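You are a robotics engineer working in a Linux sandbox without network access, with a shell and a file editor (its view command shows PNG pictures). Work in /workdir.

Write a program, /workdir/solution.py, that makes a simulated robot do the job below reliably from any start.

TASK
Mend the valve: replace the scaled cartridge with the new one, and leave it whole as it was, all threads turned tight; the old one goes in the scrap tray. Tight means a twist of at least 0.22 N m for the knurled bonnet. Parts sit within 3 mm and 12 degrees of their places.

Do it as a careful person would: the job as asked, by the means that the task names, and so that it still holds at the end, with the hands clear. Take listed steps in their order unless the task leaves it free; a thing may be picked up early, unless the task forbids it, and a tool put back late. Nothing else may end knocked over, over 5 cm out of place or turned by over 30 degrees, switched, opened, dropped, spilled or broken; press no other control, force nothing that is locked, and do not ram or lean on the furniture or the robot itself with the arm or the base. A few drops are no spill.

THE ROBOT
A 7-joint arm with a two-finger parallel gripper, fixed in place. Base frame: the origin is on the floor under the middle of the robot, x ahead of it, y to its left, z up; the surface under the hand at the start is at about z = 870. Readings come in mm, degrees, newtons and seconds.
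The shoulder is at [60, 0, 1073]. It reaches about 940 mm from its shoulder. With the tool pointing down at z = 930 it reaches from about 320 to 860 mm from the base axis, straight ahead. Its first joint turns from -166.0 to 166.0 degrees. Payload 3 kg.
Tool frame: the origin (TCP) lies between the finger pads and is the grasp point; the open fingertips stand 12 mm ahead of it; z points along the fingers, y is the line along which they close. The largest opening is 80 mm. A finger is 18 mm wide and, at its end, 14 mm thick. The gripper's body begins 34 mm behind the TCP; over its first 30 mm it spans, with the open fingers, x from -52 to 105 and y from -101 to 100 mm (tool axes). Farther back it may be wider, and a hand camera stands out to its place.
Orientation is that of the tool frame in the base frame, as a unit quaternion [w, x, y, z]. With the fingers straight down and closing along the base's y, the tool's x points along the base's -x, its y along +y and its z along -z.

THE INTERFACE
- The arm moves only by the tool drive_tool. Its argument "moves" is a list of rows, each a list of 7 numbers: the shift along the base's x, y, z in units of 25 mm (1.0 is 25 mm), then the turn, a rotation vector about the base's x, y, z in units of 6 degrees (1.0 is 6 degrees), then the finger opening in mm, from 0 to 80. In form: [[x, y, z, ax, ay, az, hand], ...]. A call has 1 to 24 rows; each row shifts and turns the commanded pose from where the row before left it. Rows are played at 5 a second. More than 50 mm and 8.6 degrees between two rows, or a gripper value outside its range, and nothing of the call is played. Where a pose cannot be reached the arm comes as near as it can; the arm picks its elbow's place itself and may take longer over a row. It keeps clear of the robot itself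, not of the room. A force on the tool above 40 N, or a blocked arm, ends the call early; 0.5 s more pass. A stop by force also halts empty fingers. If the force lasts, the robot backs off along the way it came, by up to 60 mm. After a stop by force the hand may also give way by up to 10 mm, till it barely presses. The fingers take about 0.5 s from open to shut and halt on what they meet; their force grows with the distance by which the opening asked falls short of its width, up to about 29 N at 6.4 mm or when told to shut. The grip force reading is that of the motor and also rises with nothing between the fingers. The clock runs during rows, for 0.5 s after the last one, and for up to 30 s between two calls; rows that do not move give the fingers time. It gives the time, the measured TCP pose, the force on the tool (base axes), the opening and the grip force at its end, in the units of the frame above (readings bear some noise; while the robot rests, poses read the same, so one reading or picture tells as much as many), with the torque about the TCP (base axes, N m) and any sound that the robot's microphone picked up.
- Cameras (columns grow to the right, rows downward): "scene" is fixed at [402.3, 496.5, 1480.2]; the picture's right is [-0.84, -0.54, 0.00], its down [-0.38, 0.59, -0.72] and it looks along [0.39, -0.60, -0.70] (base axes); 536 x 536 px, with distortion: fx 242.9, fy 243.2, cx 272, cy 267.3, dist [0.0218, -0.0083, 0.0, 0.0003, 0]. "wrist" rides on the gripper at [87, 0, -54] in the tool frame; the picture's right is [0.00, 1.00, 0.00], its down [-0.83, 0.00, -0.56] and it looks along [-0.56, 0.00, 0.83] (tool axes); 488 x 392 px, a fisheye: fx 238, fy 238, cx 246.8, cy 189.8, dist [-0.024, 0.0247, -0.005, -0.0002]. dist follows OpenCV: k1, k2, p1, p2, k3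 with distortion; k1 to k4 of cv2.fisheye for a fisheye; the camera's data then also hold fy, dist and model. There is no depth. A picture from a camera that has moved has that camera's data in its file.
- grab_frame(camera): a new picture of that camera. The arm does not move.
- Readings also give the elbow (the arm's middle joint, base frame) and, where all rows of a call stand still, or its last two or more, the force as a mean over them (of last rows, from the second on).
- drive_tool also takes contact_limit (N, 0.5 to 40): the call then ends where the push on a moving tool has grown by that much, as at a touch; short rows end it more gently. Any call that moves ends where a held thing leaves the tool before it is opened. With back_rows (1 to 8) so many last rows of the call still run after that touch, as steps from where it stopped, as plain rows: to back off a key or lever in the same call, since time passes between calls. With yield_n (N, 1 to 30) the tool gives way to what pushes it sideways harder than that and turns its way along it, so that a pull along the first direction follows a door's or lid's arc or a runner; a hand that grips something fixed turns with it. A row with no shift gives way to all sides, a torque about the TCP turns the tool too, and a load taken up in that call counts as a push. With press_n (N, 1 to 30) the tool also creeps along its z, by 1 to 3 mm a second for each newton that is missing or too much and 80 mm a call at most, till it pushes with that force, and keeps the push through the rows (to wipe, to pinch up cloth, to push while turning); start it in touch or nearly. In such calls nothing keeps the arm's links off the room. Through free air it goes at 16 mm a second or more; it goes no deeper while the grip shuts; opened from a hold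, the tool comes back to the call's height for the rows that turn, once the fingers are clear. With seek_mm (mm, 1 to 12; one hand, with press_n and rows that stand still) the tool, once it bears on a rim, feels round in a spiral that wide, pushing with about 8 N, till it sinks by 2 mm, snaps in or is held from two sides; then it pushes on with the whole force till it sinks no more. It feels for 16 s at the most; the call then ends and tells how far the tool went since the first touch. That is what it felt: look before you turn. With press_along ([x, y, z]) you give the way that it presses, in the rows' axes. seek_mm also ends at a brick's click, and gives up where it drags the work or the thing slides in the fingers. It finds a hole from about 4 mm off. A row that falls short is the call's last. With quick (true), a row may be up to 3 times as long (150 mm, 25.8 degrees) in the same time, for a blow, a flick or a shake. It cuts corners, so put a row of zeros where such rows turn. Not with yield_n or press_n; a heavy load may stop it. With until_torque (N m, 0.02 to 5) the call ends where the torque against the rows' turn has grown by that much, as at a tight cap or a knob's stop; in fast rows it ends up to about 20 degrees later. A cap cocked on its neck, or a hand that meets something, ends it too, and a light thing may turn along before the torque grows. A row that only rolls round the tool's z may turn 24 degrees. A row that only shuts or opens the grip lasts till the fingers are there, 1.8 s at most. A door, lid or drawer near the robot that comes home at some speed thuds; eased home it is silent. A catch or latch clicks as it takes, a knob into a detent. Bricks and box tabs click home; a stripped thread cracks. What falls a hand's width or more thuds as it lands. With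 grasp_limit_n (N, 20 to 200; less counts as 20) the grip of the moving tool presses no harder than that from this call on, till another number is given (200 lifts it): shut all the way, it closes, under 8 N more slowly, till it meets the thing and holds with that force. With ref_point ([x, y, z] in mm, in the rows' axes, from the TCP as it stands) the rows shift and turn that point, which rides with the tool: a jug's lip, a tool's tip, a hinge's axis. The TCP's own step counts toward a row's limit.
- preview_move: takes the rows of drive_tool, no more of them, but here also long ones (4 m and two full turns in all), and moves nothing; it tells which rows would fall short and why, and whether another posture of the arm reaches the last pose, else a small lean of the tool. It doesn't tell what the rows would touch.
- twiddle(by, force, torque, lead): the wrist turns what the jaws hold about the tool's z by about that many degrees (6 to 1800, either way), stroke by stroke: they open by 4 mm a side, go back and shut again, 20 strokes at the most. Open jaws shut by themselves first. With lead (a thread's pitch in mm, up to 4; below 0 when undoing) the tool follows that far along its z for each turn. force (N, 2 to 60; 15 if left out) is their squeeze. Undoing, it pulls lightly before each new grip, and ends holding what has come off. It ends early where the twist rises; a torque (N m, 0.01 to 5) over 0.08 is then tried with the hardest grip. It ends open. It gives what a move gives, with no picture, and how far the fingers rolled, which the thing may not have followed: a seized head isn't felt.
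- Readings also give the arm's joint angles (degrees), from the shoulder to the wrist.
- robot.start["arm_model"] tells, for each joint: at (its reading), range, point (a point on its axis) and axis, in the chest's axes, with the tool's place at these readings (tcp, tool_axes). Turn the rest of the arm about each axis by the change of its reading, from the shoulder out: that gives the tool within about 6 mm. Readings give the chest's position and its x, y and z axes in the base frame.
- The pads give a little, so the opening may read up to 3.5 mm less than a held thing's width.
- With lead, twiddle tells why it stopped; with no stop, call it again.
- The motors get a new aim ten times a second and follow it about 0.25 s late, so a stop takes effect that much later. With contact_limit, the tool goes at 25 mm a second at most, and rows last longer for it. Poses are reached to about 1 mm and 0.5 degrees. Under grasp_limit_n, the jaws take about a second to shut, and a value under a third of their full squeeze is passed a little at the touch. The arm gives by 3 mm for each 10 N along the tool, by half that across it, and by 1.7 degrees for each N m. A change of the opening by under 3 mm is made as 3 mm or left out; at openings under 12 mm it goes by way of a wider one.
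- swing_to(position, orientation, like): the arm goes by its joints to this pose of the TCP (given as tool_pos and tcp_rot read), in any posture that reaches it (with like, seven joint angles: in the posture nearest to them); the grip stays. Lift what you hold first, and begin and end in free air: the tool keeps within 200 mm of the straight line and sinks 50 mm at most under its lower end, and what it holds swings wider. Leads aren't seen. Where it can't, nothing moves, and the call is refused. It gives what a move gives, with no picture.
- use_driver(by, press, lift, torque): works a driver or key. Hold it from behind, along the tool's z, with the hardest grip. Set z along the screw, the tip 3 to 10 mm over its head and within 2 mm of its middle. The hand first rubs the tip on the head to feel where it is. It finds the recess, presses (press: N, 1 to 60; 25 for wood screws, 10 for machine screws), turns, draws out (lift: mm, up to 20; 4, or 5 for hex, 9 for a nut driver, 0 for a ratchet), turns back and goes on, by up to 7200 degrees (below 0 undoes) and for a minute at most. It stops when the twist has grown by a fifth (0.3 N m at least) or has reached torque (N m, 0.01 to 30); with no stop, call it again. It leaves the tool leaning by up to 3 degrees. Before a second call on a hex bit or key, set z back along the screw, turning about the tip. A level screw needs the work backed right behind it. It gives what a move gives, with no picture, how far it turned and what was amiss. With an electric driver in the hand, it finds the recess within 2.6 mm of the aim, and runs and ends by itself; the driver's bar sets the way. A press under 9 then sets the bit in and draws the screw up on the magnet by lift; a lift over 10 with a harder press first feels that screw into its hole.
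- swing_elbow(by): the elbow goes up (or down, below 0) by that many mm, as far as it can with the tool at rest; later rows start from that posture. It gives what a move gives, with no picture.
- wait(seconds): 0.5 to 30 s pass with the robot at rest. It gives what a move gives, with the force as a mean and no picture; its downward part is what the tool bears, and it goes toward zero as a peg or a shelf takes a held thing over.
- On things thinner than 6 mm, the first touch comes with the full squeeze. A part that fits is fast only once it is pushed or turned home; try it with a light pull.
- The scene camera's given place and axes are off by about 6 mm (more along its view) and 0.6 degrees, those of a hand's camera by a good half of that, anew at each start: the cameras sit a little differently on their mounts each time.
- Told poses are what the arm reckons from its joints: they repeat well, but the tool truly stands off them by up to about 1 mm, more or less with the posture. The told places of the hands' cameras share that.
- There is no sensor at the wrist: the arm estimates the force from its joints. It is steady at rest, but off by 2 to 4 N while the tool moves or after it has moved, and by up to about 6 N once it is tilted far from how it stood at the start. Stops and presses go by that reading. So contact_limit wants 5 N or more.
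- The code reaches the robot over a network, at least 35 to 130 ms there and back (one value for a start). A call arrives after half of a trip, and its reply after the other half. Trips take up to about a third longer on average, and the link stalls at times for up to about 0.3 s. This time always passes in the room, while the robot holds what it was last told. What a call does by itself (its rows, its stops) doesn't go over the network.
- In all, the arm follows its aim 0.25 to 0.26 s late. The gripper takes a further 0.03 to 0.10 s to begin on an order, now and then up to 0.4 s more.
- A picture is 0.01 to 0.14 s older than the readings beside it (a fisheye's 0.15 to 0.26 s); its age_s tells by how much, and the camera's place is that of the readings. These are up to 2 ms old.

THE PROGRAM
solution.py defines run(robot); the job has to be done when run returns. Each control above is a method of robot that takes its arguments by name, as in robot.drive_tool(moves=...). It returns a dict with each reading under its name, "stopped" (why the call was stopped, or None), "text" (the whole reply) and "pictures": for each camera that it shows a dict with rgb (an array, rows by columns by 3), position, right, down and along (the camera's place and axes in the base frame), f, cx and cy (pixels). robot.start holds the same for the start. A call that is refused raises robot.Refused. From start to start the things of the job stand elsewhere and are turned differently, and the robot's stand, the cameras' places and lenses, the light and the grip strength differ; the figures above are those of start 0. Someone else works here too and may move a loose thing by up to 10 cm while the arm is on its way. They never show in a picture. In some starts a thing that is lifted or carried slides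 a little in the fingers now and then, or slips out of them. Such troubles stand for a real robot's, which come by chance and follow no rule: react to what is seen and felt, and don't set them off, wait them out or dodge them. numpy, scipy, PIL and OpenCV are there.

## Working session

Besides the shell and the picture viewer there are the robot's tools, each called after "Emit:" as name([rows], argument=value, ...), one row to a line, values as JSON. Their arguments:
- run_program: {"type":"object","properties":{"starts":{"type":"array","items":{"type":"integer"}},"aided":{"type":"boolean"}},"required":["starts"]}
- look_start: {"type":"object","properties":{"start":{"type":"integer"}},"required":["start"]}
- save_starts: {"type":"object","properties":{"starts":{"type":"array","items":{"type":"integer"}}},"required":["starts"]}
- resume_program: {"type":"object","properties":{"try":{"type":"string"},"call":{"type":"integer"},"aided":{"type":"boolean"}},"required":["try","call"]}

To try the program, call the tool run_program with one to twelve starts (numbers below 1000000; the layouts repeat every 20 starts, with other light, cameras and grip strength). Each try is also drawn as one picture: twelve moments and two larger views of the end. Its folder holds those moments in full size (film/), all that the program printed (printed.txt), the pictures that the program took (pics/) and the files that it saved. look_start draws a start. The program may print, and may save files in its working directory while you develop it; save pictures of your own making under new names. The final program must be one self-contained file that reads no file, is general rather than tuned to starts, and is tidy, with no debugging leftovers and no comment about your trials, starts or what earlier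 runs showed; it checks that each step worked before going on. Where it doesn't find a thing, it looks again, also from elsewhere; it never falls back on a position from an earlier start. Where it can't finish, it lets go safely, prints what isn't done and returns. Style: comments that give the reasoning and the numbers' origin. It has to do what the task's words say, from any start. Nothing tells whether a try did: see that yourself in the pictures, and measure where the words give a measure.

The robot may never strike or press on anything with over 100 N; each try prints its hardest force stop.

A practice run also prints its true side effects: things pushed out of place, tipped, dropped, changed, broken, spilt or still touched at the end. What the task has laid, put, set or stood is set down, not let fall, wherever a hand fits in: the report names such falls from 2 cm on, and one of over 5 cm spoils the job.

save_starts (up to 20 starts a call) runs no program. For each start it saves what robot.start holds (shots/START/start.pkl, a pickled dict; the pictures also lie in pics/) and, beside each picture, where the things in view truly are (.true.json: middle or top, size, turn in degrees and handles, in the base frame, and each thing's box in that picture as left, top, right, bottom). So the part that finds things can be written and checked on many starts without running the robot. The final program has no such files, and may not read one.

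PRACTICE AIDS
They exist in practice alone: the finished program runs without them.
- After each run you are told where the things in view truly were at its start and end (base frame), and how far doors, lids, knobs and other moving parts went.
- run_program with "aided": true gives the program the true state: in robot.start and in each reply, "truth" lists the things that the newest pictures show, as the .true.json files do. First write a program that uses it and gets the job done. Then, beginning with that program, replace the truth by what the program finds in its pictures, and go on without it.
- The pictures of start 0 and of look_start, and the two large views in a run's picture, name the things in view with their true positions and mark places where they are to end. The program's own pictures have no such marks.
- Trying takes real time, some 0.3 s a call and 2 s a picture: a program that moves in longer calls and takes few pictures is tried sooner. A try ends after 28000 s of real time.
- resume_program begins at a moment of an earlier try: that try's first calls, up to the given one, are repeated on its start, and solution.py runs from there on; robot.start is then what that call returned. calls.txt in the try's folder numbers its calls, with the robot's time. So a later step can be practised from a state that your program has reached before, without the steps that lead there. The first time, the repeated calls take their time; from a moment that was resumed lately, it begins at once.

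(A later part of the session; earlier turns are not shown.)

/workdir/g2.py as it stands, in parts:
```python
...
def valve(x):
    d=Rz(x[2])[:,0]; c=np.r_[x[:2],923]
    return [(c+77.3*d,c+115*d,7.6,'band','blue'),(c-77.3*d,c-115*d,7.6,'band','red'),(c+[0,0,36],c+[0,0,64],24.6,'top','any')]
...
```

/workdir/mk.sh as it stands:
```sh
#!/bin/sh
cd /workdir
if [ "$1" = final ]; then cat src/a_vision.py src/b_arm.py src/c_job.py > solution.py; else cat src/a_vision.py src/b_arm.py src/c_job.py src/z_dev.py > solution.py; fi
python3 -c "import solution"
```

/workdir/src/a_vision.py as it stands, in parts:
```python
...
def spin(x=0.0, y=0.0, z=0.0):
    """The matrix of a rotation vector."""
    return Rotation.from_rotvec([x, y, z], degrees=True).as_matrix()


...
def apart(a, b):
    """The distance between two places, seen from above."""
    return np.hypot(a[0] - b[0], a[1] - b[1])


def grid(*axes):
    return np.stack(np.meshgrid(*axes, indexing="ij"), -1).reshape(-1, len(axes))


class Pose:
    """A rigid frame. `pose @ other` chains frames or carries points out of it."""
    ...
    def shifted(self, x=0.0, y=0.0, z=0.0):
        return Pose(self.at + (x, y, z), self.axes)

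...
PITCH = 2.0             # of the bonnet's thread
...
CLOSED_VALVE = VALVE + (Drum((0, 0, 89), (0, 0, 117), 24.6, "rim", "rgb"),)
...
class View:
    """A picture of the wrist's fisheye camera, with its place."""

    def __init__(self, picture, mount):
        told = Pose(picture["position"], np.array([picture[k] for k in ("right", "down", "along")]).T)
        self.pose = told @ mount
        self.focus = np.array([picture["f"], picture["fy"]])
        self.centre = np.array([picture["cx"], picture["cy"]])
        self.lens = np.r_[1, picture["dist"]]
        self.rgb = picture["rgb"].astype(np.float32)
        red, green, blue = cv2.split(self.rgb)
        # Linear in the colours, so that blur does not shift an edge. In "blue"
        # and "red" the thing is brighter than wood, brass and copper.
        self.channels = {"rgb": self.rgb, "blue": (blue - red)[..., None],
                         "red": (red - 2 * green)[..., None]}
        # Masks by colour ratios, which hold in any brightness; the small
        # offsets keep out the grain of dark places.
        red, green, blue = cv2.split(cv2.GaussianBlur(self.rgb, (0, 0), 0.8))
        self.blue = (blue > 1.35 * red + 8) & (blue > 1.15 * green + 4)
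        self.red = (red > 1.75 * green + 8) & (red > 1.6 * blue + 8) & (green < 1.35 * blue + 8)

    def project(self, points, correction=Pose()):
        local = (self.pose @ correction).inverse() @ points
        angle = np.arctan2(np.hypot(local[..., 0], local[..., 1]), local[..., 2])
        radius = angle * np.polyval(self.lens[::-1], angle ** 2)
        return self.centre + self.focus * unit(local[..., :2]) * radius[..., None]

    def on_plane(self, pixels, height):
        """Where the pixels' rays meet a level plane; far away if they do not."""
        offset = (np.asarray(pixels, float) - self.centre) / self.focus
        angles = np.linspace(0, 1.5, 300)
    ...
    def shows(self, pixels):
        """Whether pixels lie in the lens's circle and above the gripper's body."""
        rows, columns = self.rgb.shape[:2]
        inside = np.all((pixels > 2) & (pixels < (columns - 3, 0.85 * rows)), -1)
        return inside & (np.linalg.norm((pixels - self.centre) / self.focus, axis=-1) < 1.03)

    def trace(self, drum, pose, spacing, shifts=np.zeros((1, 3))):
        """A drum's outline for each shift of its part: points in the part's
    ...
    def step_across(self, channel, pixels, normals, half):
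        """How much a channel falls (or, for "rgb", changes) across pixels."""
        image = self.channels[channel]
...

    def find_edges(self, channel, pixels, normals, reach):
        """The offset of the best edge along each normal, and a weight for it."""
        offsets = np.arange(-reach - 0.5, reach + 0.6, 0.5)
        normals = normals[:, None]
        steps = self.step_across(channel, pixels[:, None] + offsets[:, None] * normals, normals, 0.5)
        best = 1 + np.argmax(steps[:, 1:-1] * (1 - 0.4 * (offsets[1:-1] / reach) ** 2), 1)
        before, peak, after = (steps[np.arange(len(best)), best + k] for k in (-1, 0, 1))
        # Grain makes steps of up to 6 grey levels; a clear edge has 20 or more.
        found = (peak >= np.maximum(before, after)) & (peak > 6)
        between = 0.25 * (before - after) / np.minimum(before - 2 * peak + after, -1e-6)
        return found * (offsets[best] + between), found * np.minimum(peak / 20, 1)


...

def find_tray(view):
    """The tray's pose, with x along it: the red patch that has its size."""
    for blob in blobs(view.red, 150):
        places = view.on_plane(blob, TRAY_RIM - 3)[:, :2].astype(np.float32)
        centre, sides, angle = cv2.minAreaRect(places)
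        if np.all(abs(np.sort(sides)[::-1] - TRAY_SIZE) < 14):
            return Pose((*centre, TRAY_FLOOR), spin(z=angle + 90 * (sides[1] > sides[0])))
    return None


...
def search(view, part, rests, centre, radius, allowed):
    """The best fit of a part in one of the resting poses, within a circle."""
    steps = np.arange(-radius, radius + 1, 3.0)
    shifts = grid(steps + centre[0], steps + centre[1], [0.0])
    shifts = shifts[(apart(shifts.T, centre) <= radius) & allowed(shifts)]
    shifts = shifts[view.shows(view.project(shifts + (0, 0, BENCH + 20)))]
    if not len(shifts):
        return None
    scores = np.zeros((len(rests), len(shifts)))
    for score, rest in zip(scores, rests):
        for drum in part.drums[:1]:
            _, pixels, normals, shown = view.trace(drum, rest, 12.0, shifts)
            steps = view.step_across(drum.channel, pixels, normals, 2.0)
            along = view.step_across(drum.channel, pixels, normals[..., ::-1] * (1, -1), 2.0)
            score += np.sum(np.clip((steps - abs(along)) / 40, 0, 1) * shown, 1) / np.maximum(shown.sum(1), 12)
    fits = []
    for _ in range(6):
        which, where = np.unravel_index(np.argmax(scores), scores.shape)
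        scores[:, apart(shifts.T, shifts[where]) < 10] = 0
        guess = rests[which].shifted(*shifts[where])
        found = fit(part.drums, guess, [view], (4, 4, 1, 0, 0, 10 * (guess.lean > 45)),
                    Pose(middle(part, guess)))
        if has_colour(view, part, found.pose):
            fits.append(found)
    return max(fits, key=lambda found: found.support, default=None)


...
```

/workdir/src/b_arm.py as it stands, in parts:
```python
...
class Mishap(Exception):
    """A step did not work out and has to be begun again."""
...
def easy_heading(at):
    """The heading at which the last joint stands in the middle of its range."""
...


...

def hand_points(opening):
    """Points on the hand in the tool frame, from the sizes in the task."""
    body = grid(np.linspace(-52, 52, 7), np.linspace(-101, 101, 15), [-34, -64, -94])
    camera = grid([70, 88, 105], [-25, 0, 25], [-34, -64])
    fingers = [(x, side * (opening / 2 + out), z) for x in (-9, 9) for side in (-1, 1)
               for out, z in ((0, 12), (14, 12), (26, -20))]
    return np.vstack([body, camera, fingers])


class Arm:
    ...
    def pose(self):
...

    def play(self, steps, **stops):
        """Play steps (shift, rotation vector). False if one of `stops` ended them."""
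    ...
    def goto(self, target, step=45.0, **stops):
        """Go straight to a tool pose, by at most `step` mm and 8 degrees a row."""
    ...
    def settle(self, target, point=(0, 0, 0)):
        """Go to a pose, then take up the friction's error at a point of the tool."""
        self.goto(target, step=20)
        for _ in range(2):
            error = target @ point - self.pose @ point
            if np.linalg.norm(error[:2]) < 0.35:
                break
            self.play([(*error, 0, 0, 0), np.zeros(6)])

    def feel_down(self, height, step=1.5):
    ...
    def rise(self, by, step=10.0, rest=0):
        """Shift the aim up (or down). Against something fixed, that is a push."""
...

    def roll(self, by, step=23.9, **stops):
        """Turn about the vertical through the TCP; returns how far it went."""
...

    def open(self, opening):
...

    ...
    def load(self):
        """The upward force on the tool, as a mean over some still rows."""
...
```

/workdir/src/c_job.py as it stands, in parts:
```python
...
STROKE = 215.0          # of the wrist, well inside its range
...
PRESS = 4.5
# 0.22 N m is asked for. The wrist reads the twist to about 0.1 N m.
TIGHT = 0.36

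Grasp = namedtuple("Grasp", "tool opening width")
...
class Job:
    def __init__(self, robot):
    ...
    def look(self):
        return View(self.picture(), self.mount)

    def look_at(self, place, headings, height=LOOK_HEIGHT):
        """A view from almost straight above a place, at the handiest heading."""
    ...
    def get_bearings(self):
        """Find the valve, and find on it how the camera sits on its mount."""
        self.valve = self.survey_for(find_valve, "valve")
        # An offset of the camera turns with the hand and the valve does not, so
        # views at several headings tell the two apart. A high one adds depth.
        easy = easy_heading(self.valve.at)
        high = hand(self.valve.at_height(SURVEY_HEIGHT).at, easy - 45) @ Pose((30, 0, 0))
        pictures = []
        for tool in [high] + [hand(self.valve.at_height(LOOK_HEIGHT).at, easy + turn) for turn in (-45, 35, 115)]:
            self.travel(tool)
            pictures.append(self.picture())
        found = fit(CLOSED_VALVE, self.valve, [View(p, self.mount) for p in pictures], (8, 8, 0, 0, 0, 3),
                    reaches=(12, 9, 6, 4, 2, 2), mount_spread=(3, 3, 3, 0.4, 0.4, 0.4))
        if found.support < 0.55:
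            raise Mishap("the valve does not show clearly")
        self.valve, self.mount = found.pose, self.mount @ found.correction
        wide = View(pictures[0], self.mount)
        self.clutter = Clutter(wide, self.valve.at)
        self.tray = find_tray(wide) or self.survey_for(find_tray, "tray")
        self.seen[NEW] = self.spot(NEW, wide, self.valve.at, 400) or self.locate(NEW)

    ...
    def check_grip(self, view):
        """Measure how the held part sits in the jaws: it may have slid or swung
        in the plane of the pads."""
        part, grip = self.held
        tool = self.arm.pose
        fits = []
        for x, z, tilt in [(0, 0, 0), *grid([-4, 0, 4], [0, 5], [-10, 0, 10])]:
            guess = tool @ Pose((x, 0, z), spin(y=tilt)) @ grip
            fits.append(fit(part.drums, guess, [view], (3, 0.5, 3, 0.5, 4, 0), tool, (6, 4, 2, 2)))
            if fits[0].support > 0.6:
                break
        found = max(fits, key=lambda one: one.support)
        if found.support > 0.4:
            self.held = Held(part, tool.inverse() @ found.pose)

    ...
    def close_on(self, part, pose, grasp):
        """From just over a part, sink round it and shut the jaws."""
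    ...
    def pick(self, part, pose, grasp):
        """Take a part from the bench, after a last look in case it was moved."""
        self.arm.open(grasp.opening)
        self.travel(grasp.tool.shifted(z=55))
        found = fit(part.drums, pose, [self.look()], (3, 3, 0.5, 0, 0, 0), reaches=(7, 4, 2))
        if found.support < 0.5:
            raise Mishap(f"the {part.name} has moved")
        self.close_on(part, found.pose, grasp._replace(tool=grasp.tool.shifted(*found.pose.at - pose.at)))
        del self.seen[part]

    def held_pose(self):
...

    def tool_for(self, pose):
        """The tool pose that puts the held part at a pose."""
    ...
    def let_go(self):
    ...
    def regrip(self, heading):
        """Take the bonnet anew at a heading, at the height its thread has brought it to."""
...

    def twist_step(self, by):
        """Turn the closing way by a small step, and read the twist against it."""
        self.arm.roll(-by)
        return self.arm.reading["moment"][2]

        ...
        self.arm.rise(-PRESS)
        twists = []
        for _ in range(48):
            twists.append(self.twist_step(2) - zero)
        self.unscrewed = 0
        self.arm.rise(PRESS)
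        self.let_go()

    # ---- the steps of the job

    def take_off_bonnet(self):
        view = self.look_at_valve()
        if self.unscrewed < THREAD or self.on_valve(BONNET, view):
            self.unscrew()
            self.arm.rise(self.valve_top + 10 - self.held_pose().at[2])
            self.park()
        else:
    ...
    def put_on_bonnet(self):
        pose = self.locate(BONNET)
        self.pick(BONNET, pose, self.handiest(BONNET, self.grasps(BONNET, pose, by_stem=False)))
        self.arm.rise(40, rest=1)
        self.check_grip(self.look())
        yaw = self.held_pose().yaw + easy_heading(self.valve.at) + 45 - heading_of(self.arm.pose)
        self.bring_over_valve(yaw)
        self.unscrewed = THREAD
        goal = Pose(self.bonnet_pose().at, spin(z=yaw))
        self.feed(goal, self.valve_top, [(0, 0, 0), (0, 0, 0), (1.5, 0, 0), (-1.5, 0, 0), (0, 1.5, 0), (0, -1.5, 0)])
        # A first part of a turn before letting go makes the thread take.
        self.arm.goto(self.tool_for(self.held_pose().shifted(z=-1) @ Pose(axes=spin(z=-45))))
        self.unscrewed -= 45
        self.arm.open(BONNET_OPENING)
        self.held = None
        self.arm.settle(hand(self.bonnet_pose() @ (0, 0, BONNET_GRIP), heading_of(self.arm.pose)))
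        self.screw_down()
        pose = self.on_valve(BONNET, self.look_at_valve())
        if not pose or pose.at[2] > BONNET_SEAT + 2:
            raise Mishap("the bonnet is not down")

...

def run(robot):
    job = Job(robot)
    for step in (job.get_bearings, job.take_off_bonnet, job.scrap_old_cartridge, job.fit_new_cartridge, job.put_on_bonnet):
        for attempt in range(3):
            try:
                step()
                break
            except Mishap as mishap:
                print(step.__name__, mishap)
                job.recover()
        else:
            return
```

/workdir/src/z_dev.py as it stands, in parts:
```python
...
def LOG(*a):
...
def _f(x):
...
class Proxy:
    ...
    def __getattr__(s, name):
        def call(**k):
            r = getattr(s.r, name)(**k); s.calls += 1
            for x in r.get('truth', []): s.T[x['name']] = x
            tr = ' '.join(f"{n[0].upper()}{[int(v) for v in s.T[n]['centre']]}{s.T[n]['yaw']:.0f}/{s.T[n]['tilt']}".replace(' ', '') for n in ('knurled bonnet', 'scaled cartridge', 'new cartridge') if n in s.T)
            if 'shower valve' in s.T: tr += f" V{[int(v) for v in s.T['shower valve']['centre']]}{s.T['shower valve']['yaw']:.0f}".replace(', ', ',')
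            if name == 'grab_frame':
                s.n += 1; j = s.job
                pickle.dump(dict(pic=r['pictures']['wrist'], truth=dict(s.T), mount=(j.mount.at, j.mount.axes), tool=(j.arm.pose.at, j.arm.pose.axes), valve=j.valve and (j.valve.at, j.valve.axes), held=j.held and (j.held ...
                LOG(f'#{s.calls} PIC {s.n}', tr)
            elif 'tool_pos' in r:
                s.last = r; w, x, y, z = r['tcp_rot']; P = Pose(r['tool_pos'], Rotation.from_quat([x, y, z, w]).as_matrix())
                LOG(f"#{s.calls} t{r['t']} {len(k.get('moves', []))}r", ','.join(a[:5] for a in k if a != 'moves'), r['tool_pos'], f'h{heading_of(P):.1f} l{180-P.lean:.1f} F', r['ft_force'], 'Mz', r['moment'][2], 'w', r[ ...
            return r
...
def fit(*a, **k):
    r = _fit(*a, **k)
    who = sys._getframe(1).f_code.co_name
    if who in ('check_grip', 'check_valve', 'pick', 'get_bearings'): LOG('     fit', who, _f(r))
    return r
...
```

View /workdir/a.png

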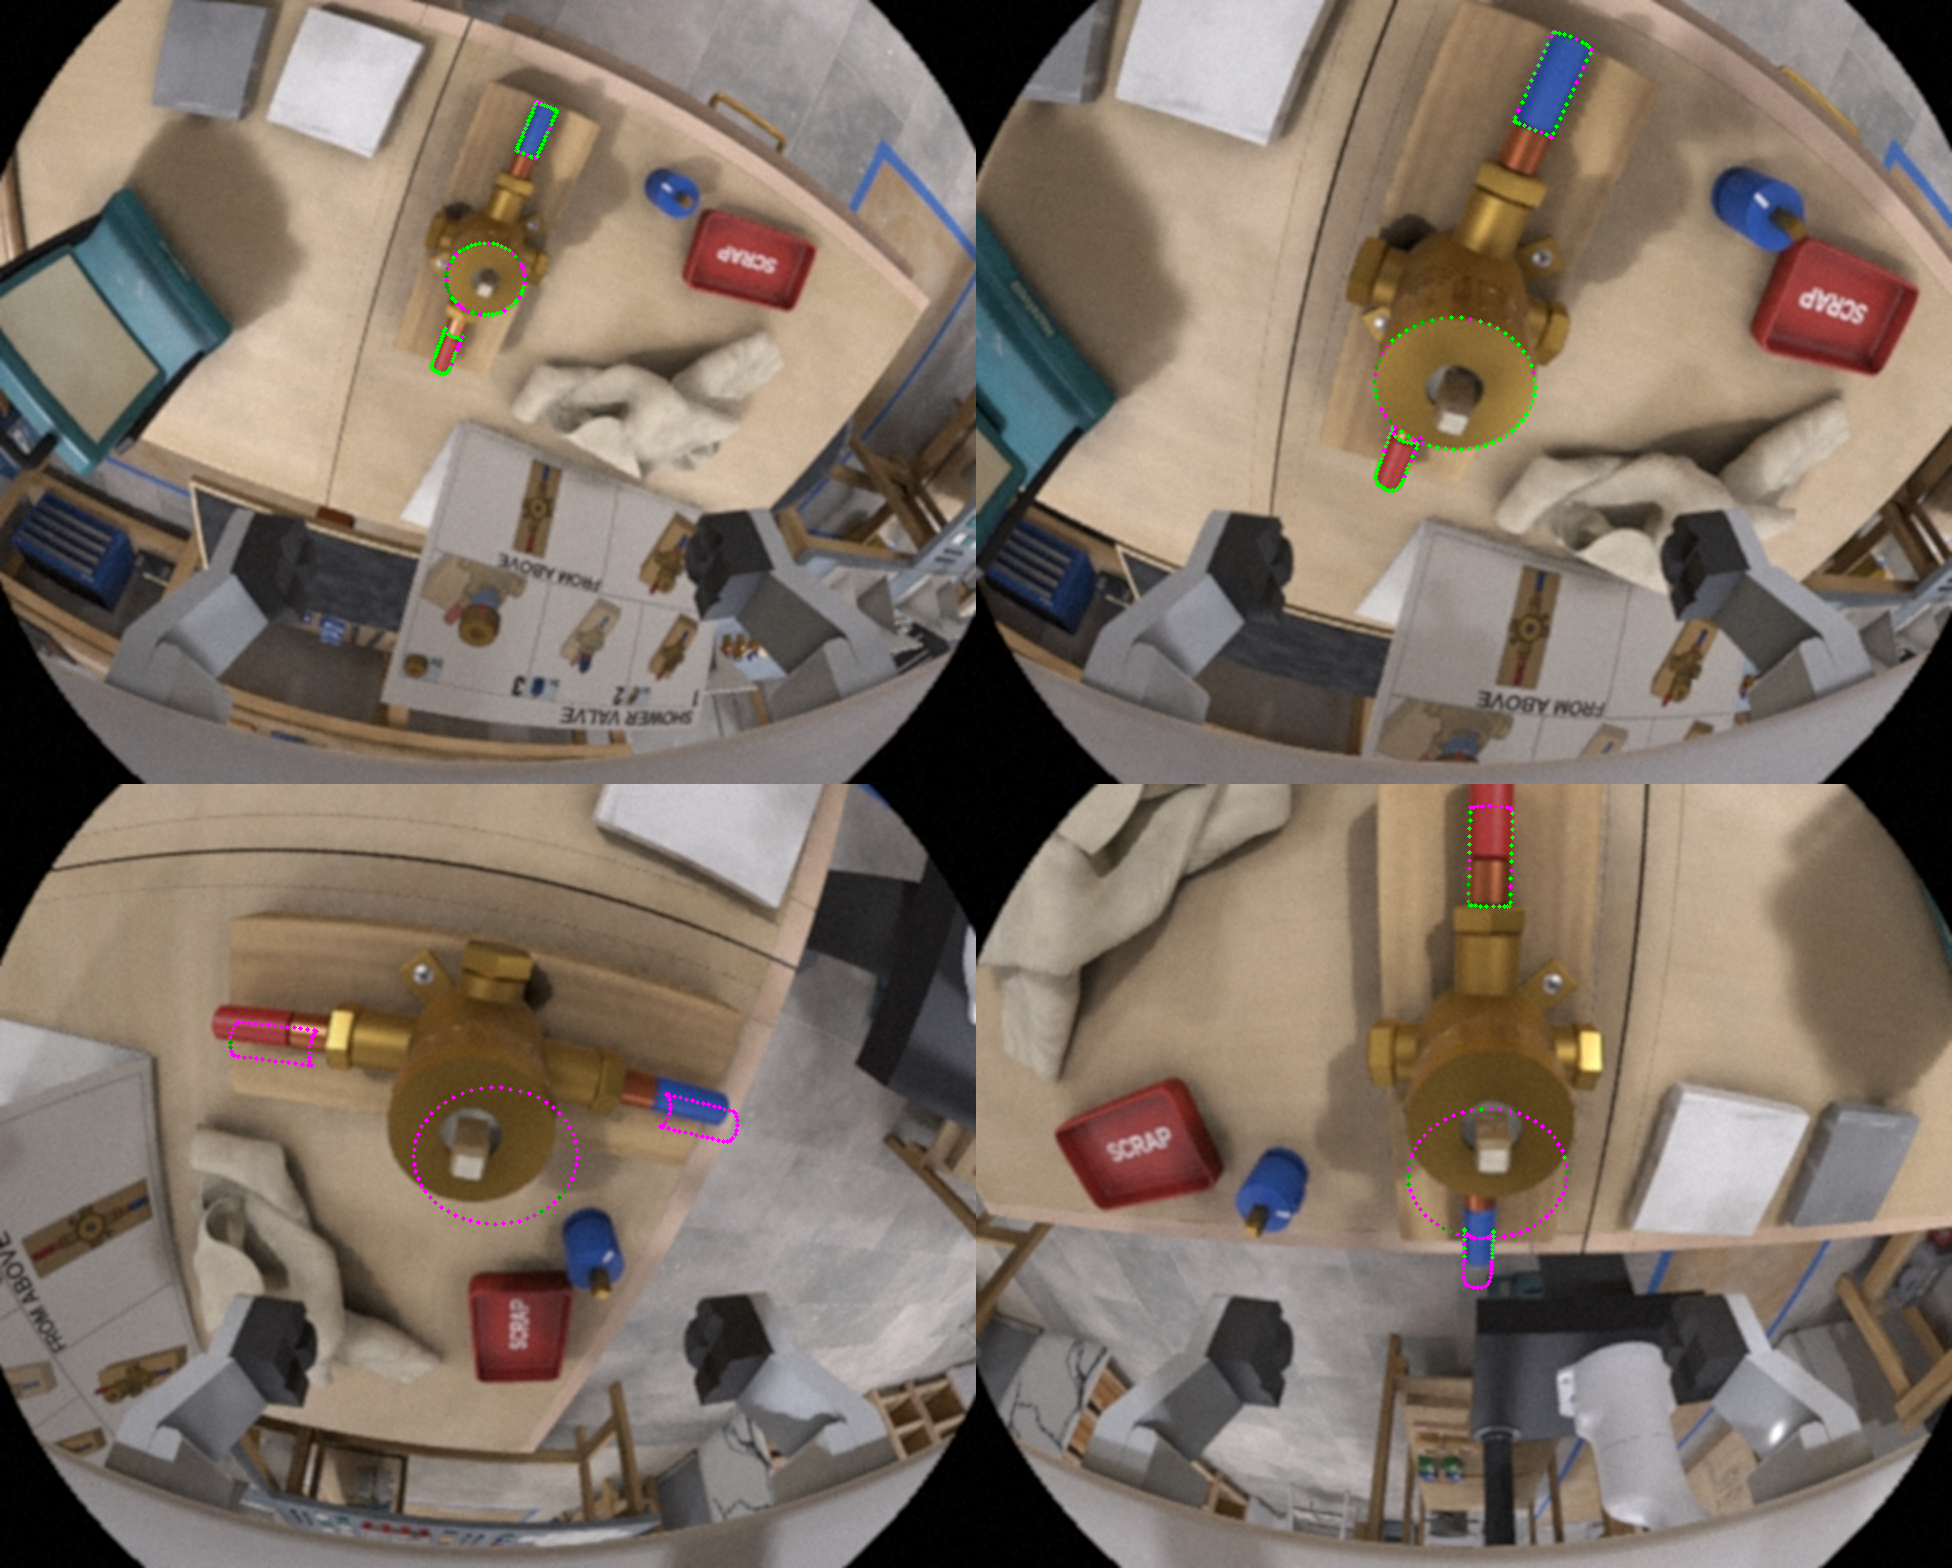

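```bash
cd /workdir && python3 - <<'E'
s=open('src/a_vision.py').read()

s=s.replace('''    def __init__(self, picture, mount):
        told''','''    def __init__(self, picture, mount, fingers=()):
        told''')
s=s.replace('''        self.red = (red > 1.75 * green + 8) & (red > 1.6 * blue + 8) & (green < 1.35 * blue + 8)
''','''        self.red = (red > 1.75 * green + 8) & (red > 1.6 * blue + 8) & (green < 1.35 * blue + 8)
        # The room shows inside the lens's circle, above the gripper's body
        # and beside the fingers.
        rows, columns = red.shape
        self.open = np.zeros(red.shape, np.uint8)
        cv2.circle(self.open, np.int32(self.centre), int(1.03 * self.focus[0]), 1, -1)
        cv2.rectangle(self.open, (0, 0), (columns - 1, rows - 1), 0, 5)
        self.open[int(0.85 * rows):] = 0
        for corners in fingers:
            cv2.fillConvexPoly(self.open, cv2.convexHull(np.int32(self.project(corners))), 0)
''')
s=s.replace('''        """Whether pixels lie in the lens's circle and above the gripper's body."""
        rows, columns = self.rgb.shape[:2]
        inside = np.all((pixels > 2) & (pixels < (columns - 3, 0.85 * rows)), -1)
        return inside & (np.linalg.norm((pixels - self.centre) / self.focus, axis=-1) < 1.03)
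''','''        return ndimage.map_coordinates(self.open, [pixels[..., 1], pixels[..., 0]], order=0) > 0
''')
s=s.replace('''    def find_edges(self''','''    def score(self, drum, pose, shifts):
        """From 0 to 1, how well a drum's outline lies on edges, for each shift."""
        _, pixels, normals, shown = self.trace(drum, pose, 10.0, shifts)
        across = self.step_across(drum.channel, pixels, normals, 2.0)
        along = self.step_across(drum.channel, pixels, normals[..., ::-1] * (1, -1), 2.0)
        return np.sum(np.clip((across - abs(along)) / 40, 0, 1) * shown, 1) / np.maximum(shown.sum(1), 12)

    def find_edges(self''')
s=s.replace('''    scores = np.zeros((len(rests), len(shifts)))
    for score, rest in zip(scores, rests):
        for drum in part.drums[:1]:
            _, pixels, normals, shown = view.trace(drum, rest, 12.0, shifts)
            steps = view.step_across(drum.channel, pixels, normals, 2.0)
            along = view.step_across(drum.channel, pixels, normals[..., ::-1] * (1, -1), 2.0)
            score += np.sum(np.clip((steps - abs(along)) / 40, 0, 1) * shown, 1) / np.maximum(shown.sum(1), 12)
''','''    scores = np.array([view.score(part.drums[0], rest, shifts) for rest in rests])
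''')
s=s.replace('''def find_tray(view):''','''def calibrate(pictures, valve):
    """Fit the valve's pose and the camera's mount to pictures at several headings.

    An offset of the camera turns with the hand and the valve does not, which
    tells the two apart.
    """
    # Each picture alone shows the valve displaced by the camera's offset,
    # which can reach 10 mm: too far for the edges of all to be matched at once.
    shifts = grid(np.arange(-21, 22, 2.0), np.arange(-21, 22, 2.0), np.arange(-9, 10, 3.0))
    equations, displacements = [], []
    for picture in pictures:
        view = View(picture, Pose())
        shift = shifts[np.argmax(sum(view.score(drum, valve, shifts) for drum in CLOSED_VALVE))]
        alone = fit(CLOSED_VALVE, valve.shifted(*shift), [view], (3, 3, 3, 0, 0, 2))
        equations.append(np.hstack([np.eye(3, 2), -view.pose.axes]))
        displacements.append(alone.pose.at - valve.at)
    x, y, *offset = np.linalg.lstsq(np.vstack(equations), np.hstack(displacements), rcond=None)[0]
    found = fit(CLOSED_VALVE, valve.shifted(x, y), [View(picture, Pose(offset)) for picture in pictures],
                (5, 5, 0, 0, 0, 3), reaches=(6, 4, 2, 2), mount_spread=(3, 3, 3, 0.4, 0.4, 0.4))
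    return found._replace(correction=Pose(offset) @ found.correction)


def find_tray(view):''')
open('src/a_vision.py','w').write(s)

s=open('src/b_arm.py').read()
s=s.replace('''def hand_points(opening):
    """Points on the hand in the tool frame, from the sizes in the task."""
    body = grid(np.linspace(-52, 52, 7), np.linspace(-101, 101, 15), [-34, -64, -94])
    camera = grid([70, 88, 105], [-25, 0, 25], [-34, -64])
    fingers = [(x, side * (opening / 2 + out), z) for x in (-9, 9) for side in (-1, 1)
               for out, z in ((0, 12), (14, 12), (26, -20))]
    return np.vstack([body, camera, fingers])
''','''def finger_points(opening):
    """The corners of each finger in the tool frame, from the sizes in the task."""
    return np.array([[(x, side * (opening / 2 + out), z) for x in (-9, 9)
                      for out, z in ((0, 12), (14, 12), (26, -20), (0, -20))] for side in (-1, 1)])


def hand_points(opening):
    body = grid(np.linspace(-52, 52, 7), np.linspace(-101, 101, 15), [-34, -64, -94])
    camera = grid([70, 88, 105], [-25, 0, 25], [-34, -64])
    return np.vstack([body, camera, *finger_points(opening)])
''')
s=s.replace('''        """Go to a pose, then take up the friction's error at a point of the tool."""
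        self.goto(target, step=20)
        for _ in range(2):
            error = target @ point - self.pose @ point
            if np.linalg.norm(error[:2]) < 0.35:
                break
            self.play([(*error, 0, 0, 0), np.zeros(6)])
''','''        """Go to a pose, and correct it for a point of the tool. About half of
        the error is play in the joints, which changes with the next move."""
        self.goto(target, step=20)
        self.play([(*(target @ point - self.pose @ point) / 2, 0, 0, 0)])
''')
open('src/b_arm.py','w').write(s)

s=open('src/c_job.py').read()
s=s.replace('''        return View(self.picture(), self.mount)

    def look_at(''','''        return View(self.picture(), self.mount, self.arm.pose @ finger_points(self.arm.reading["grip_width"]))

    def look_at(''')
s=s.replace('''        # An offset of the camera turns with the hand and the valve does not, so
        # views at several headings tell the two apart. A high one adds depth.
''','')
s=s.replace('''        found = fit(CLOSED_VALVE, self.valve, [View(p, self.mount) for p in pictures], (8, 8, 0, 0, 0, 3),
                    reaches=(12, 9, 6, 4, 2, 2), mount_spread=(3, 3, 3, 0.4, 0.4, 0.4))
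        if found.support < 0.55:
            raise Mishap("the valve does not show clearly")
        self.valve, self.mount = found.pose, self.mount @ found.correction
''','''        found = calibrate(pictures, self.valve)
        if found.support < 0.6:
            raise Mishap("the valve does not show clearly")
        self.valve, self.mount = found.pose, found.correction
''')
s=s.replace('''        self.close_on(part, found.pose, grasp._replace(tool=grasp.tool.shifted(*found.pose.at - pose.at)))
        del self.seen[part]
''','''        self.close_on(part, pose, grasp)
        self.look()
        del self.seen[part]
''')
s=s.replace('''        if found.support < 0.5:
            raise Mishap(f"the {part.name} has moved")''','''        if found.support < 0.4 or apart(found.pose.at, pose.at) > 2.5:
            raise Mishap(f"the {part.name} has moved")''')
a=s.index('    def twist_step'); b=s.index('    # ---- the steps of the job')
s=s[:a]+'''    def tighten(self):
        """One stroke of small steps; True if it ended with the bonnet tight."""
        self.arm.rise(-PRESS)
        twists = []
        while len(twists) * NUDGE < STROKE:
            self.arm.play([(0, 0, -PITCH * NUDGE / 360, 0, 0, -NUDGE)])
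            twists.append(self.arm.reading["moment"][2])
            # The wrist's own friction, 0.15 N m at the most, is in the reading.
            idle = min(np.median(twists[:-6]), 0.15) if len(twists) > 12 else 0.15
            if len(twists) >= 3 and np.mean(twists[-3:]) - idle > TIGHT:
                self.arm.roll(-NUDGE)
                return True
        return False

    def screw_down(self):
        """Run the bonnet down its thread and tighten it."""
        first = easy_heading(self.valve.at) + STROKE / 2
        self.regrip(first)
        # Fast strokes stop 70 degrees short of the seat: met at speed, it
        # would spin the valve.
        while self.unscrewed > 75:
            left = self.unscrewed - 70
            stroke = left / np.ceil(left / STROKE)
            self.arm.rise(-PITCH * stroke / 360)
            self.unscrewed += self.arm.roll(-stroke, until_torque=0.35)
            self.regrip(first)
        for _ in range(4):
            self.unscrewed = 0
            if self.tighten():
                return self.let_go()
            self.regrip(first)
        raise Mishap("the bonnet does not get tight")

'''+s[b:]
s=s.replace('''TIGHT = 0.36
''','''TIGHT = 0.33
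NUDGE = 2.0
''')
s=s.replace('''        # A first part of a turn before letting go makes the thread take.
        self.arm.goto(self.tool_for(self.held_pose().shifted(z=-1) @ Pose(axes=spin(z=-45))))
        self.unscrewed -= 45
''','')
s=s.replace('''        self.arm.rise(40, rest=1)
        self.check_grip(self.look())
        yaw =''','''        yaw =''')
s=s.replace('''            if fits[0].support > 0.6:
                break''','''            if fits[0].support > 0.5:
                break''')
open('src/c_job.py','w').write(s)
s=open('src/z_dev.py').read()
s=s.replace("'pick', 'get_bearings'): LOG","'pick', 'calibrate'): LOG")
s=s.replace("who=sys._getframe(3).f_code.co_name)","who=sys._getframe(3).f_code.co_name, w=j.arm.reading['grip_width'])")
s=s.replace("def run(robot):","""_cal = calibrate
def calibrate(*a):
    r = _cal(*a); LOG('<< calibrate', _f(r)); return r
def run(robot):""")
open('src/z_dev.py','w').write(s)
E
./mk.sh; cat > t4.py <<'E'
from t3 import *
import sys
for r in sys.argv[1:]:
    fs=sorted(glob.glob(r+'/*.pkl'))[1:5]
    ds=[pickle.load(open(f,'rb')) for f in fs]
    v0=Pose(*ds[0]['valve']); t=time.time(); S._log=sys.stdout
    f=S.calibrate([d['pic'] for d in ds],v0)
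    print(S._f(f),f.correction.at,time.time()-t)
E
python3 t4.py runs/014_start10 runs/014_start9
```

```text
     fit calibrate Fit(<[595.1, 224.1, 877.5] yaw -179.9 lean 0.0> sup 0.73)
     fit calibrate Fit(<[595.0, 224.1, 877.5] yaw -179.9 lean 0.0> sup 0.77)
     fit calibrate Fit(<[605.0, 217.0, 876.9] yaw -179.9 lean 0.0> sup 0.67)
     fit calibrate Fit(<[613.5, 225.0, 877.1] yaw -179.8 lean 0.0> sup 0.65)
     fit calibrate Fit(<[604.3, 226.2, 870.0] yaw 179.8 lean 0.0> sup 0.71)
<< calibrate Fit(<[604.3, 226.2, 870.0] yaw 179.8 lean 0.0> sup 0.71)
Fit(<[604.3, 226.2, 870.0] yaw 179.8 lean 0.0> sup 0.71) [-1.1141099   3.57882759 11.06552783] 0.9654946327209473
     fit calibrate Fit(<[561.2, 174.1, 863.6] yaw 179.9 lean 0.0> sup 0.76)
     fit calibrate Fit(<[560.4, 174.9, 863.7] yaw 180.0 lean 0.0> sup 0.80)
     fit calibrate Fit(<[555.6, 181.5, 863.0] yaw 180.0 lean 0.0> sup 0.76)
     fit calibrate Fit(<[548.5, 177.3, 864.0] yaw 179.9 lean 0.0> sup 0.71)
     fit calibrate Fit(<[554.2, 175.0, 870.0] yaw -179.6 lean 0.0> sup 0.75)
<< calibrate Fit(<[554.2, 175.0, 870.0] yaw -179.6 lean 0.0> sup 0.75)
Fit(<[554.2, 175.0, 870.0] yaw -179.6 lean 0.0> sup 0.75) [ 0.54749338 -0.65559432 -8.64408947] 0.9519040584564209
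```

```bash
cd /workdir && sed -i 's/shifts = grid(np.arange(-21, 22, 2.0), np.arange(-21, 22, 2.0), np.arange(-9, 10, 3.0))/shifts = grid(np.arange(-24, 25, 2.0), np.arange(-24, 25, 2.0), np.arange(-15, 16, 3.0))/' src/a_vision.py && ./mk.sh
```

```text
(no output)
```

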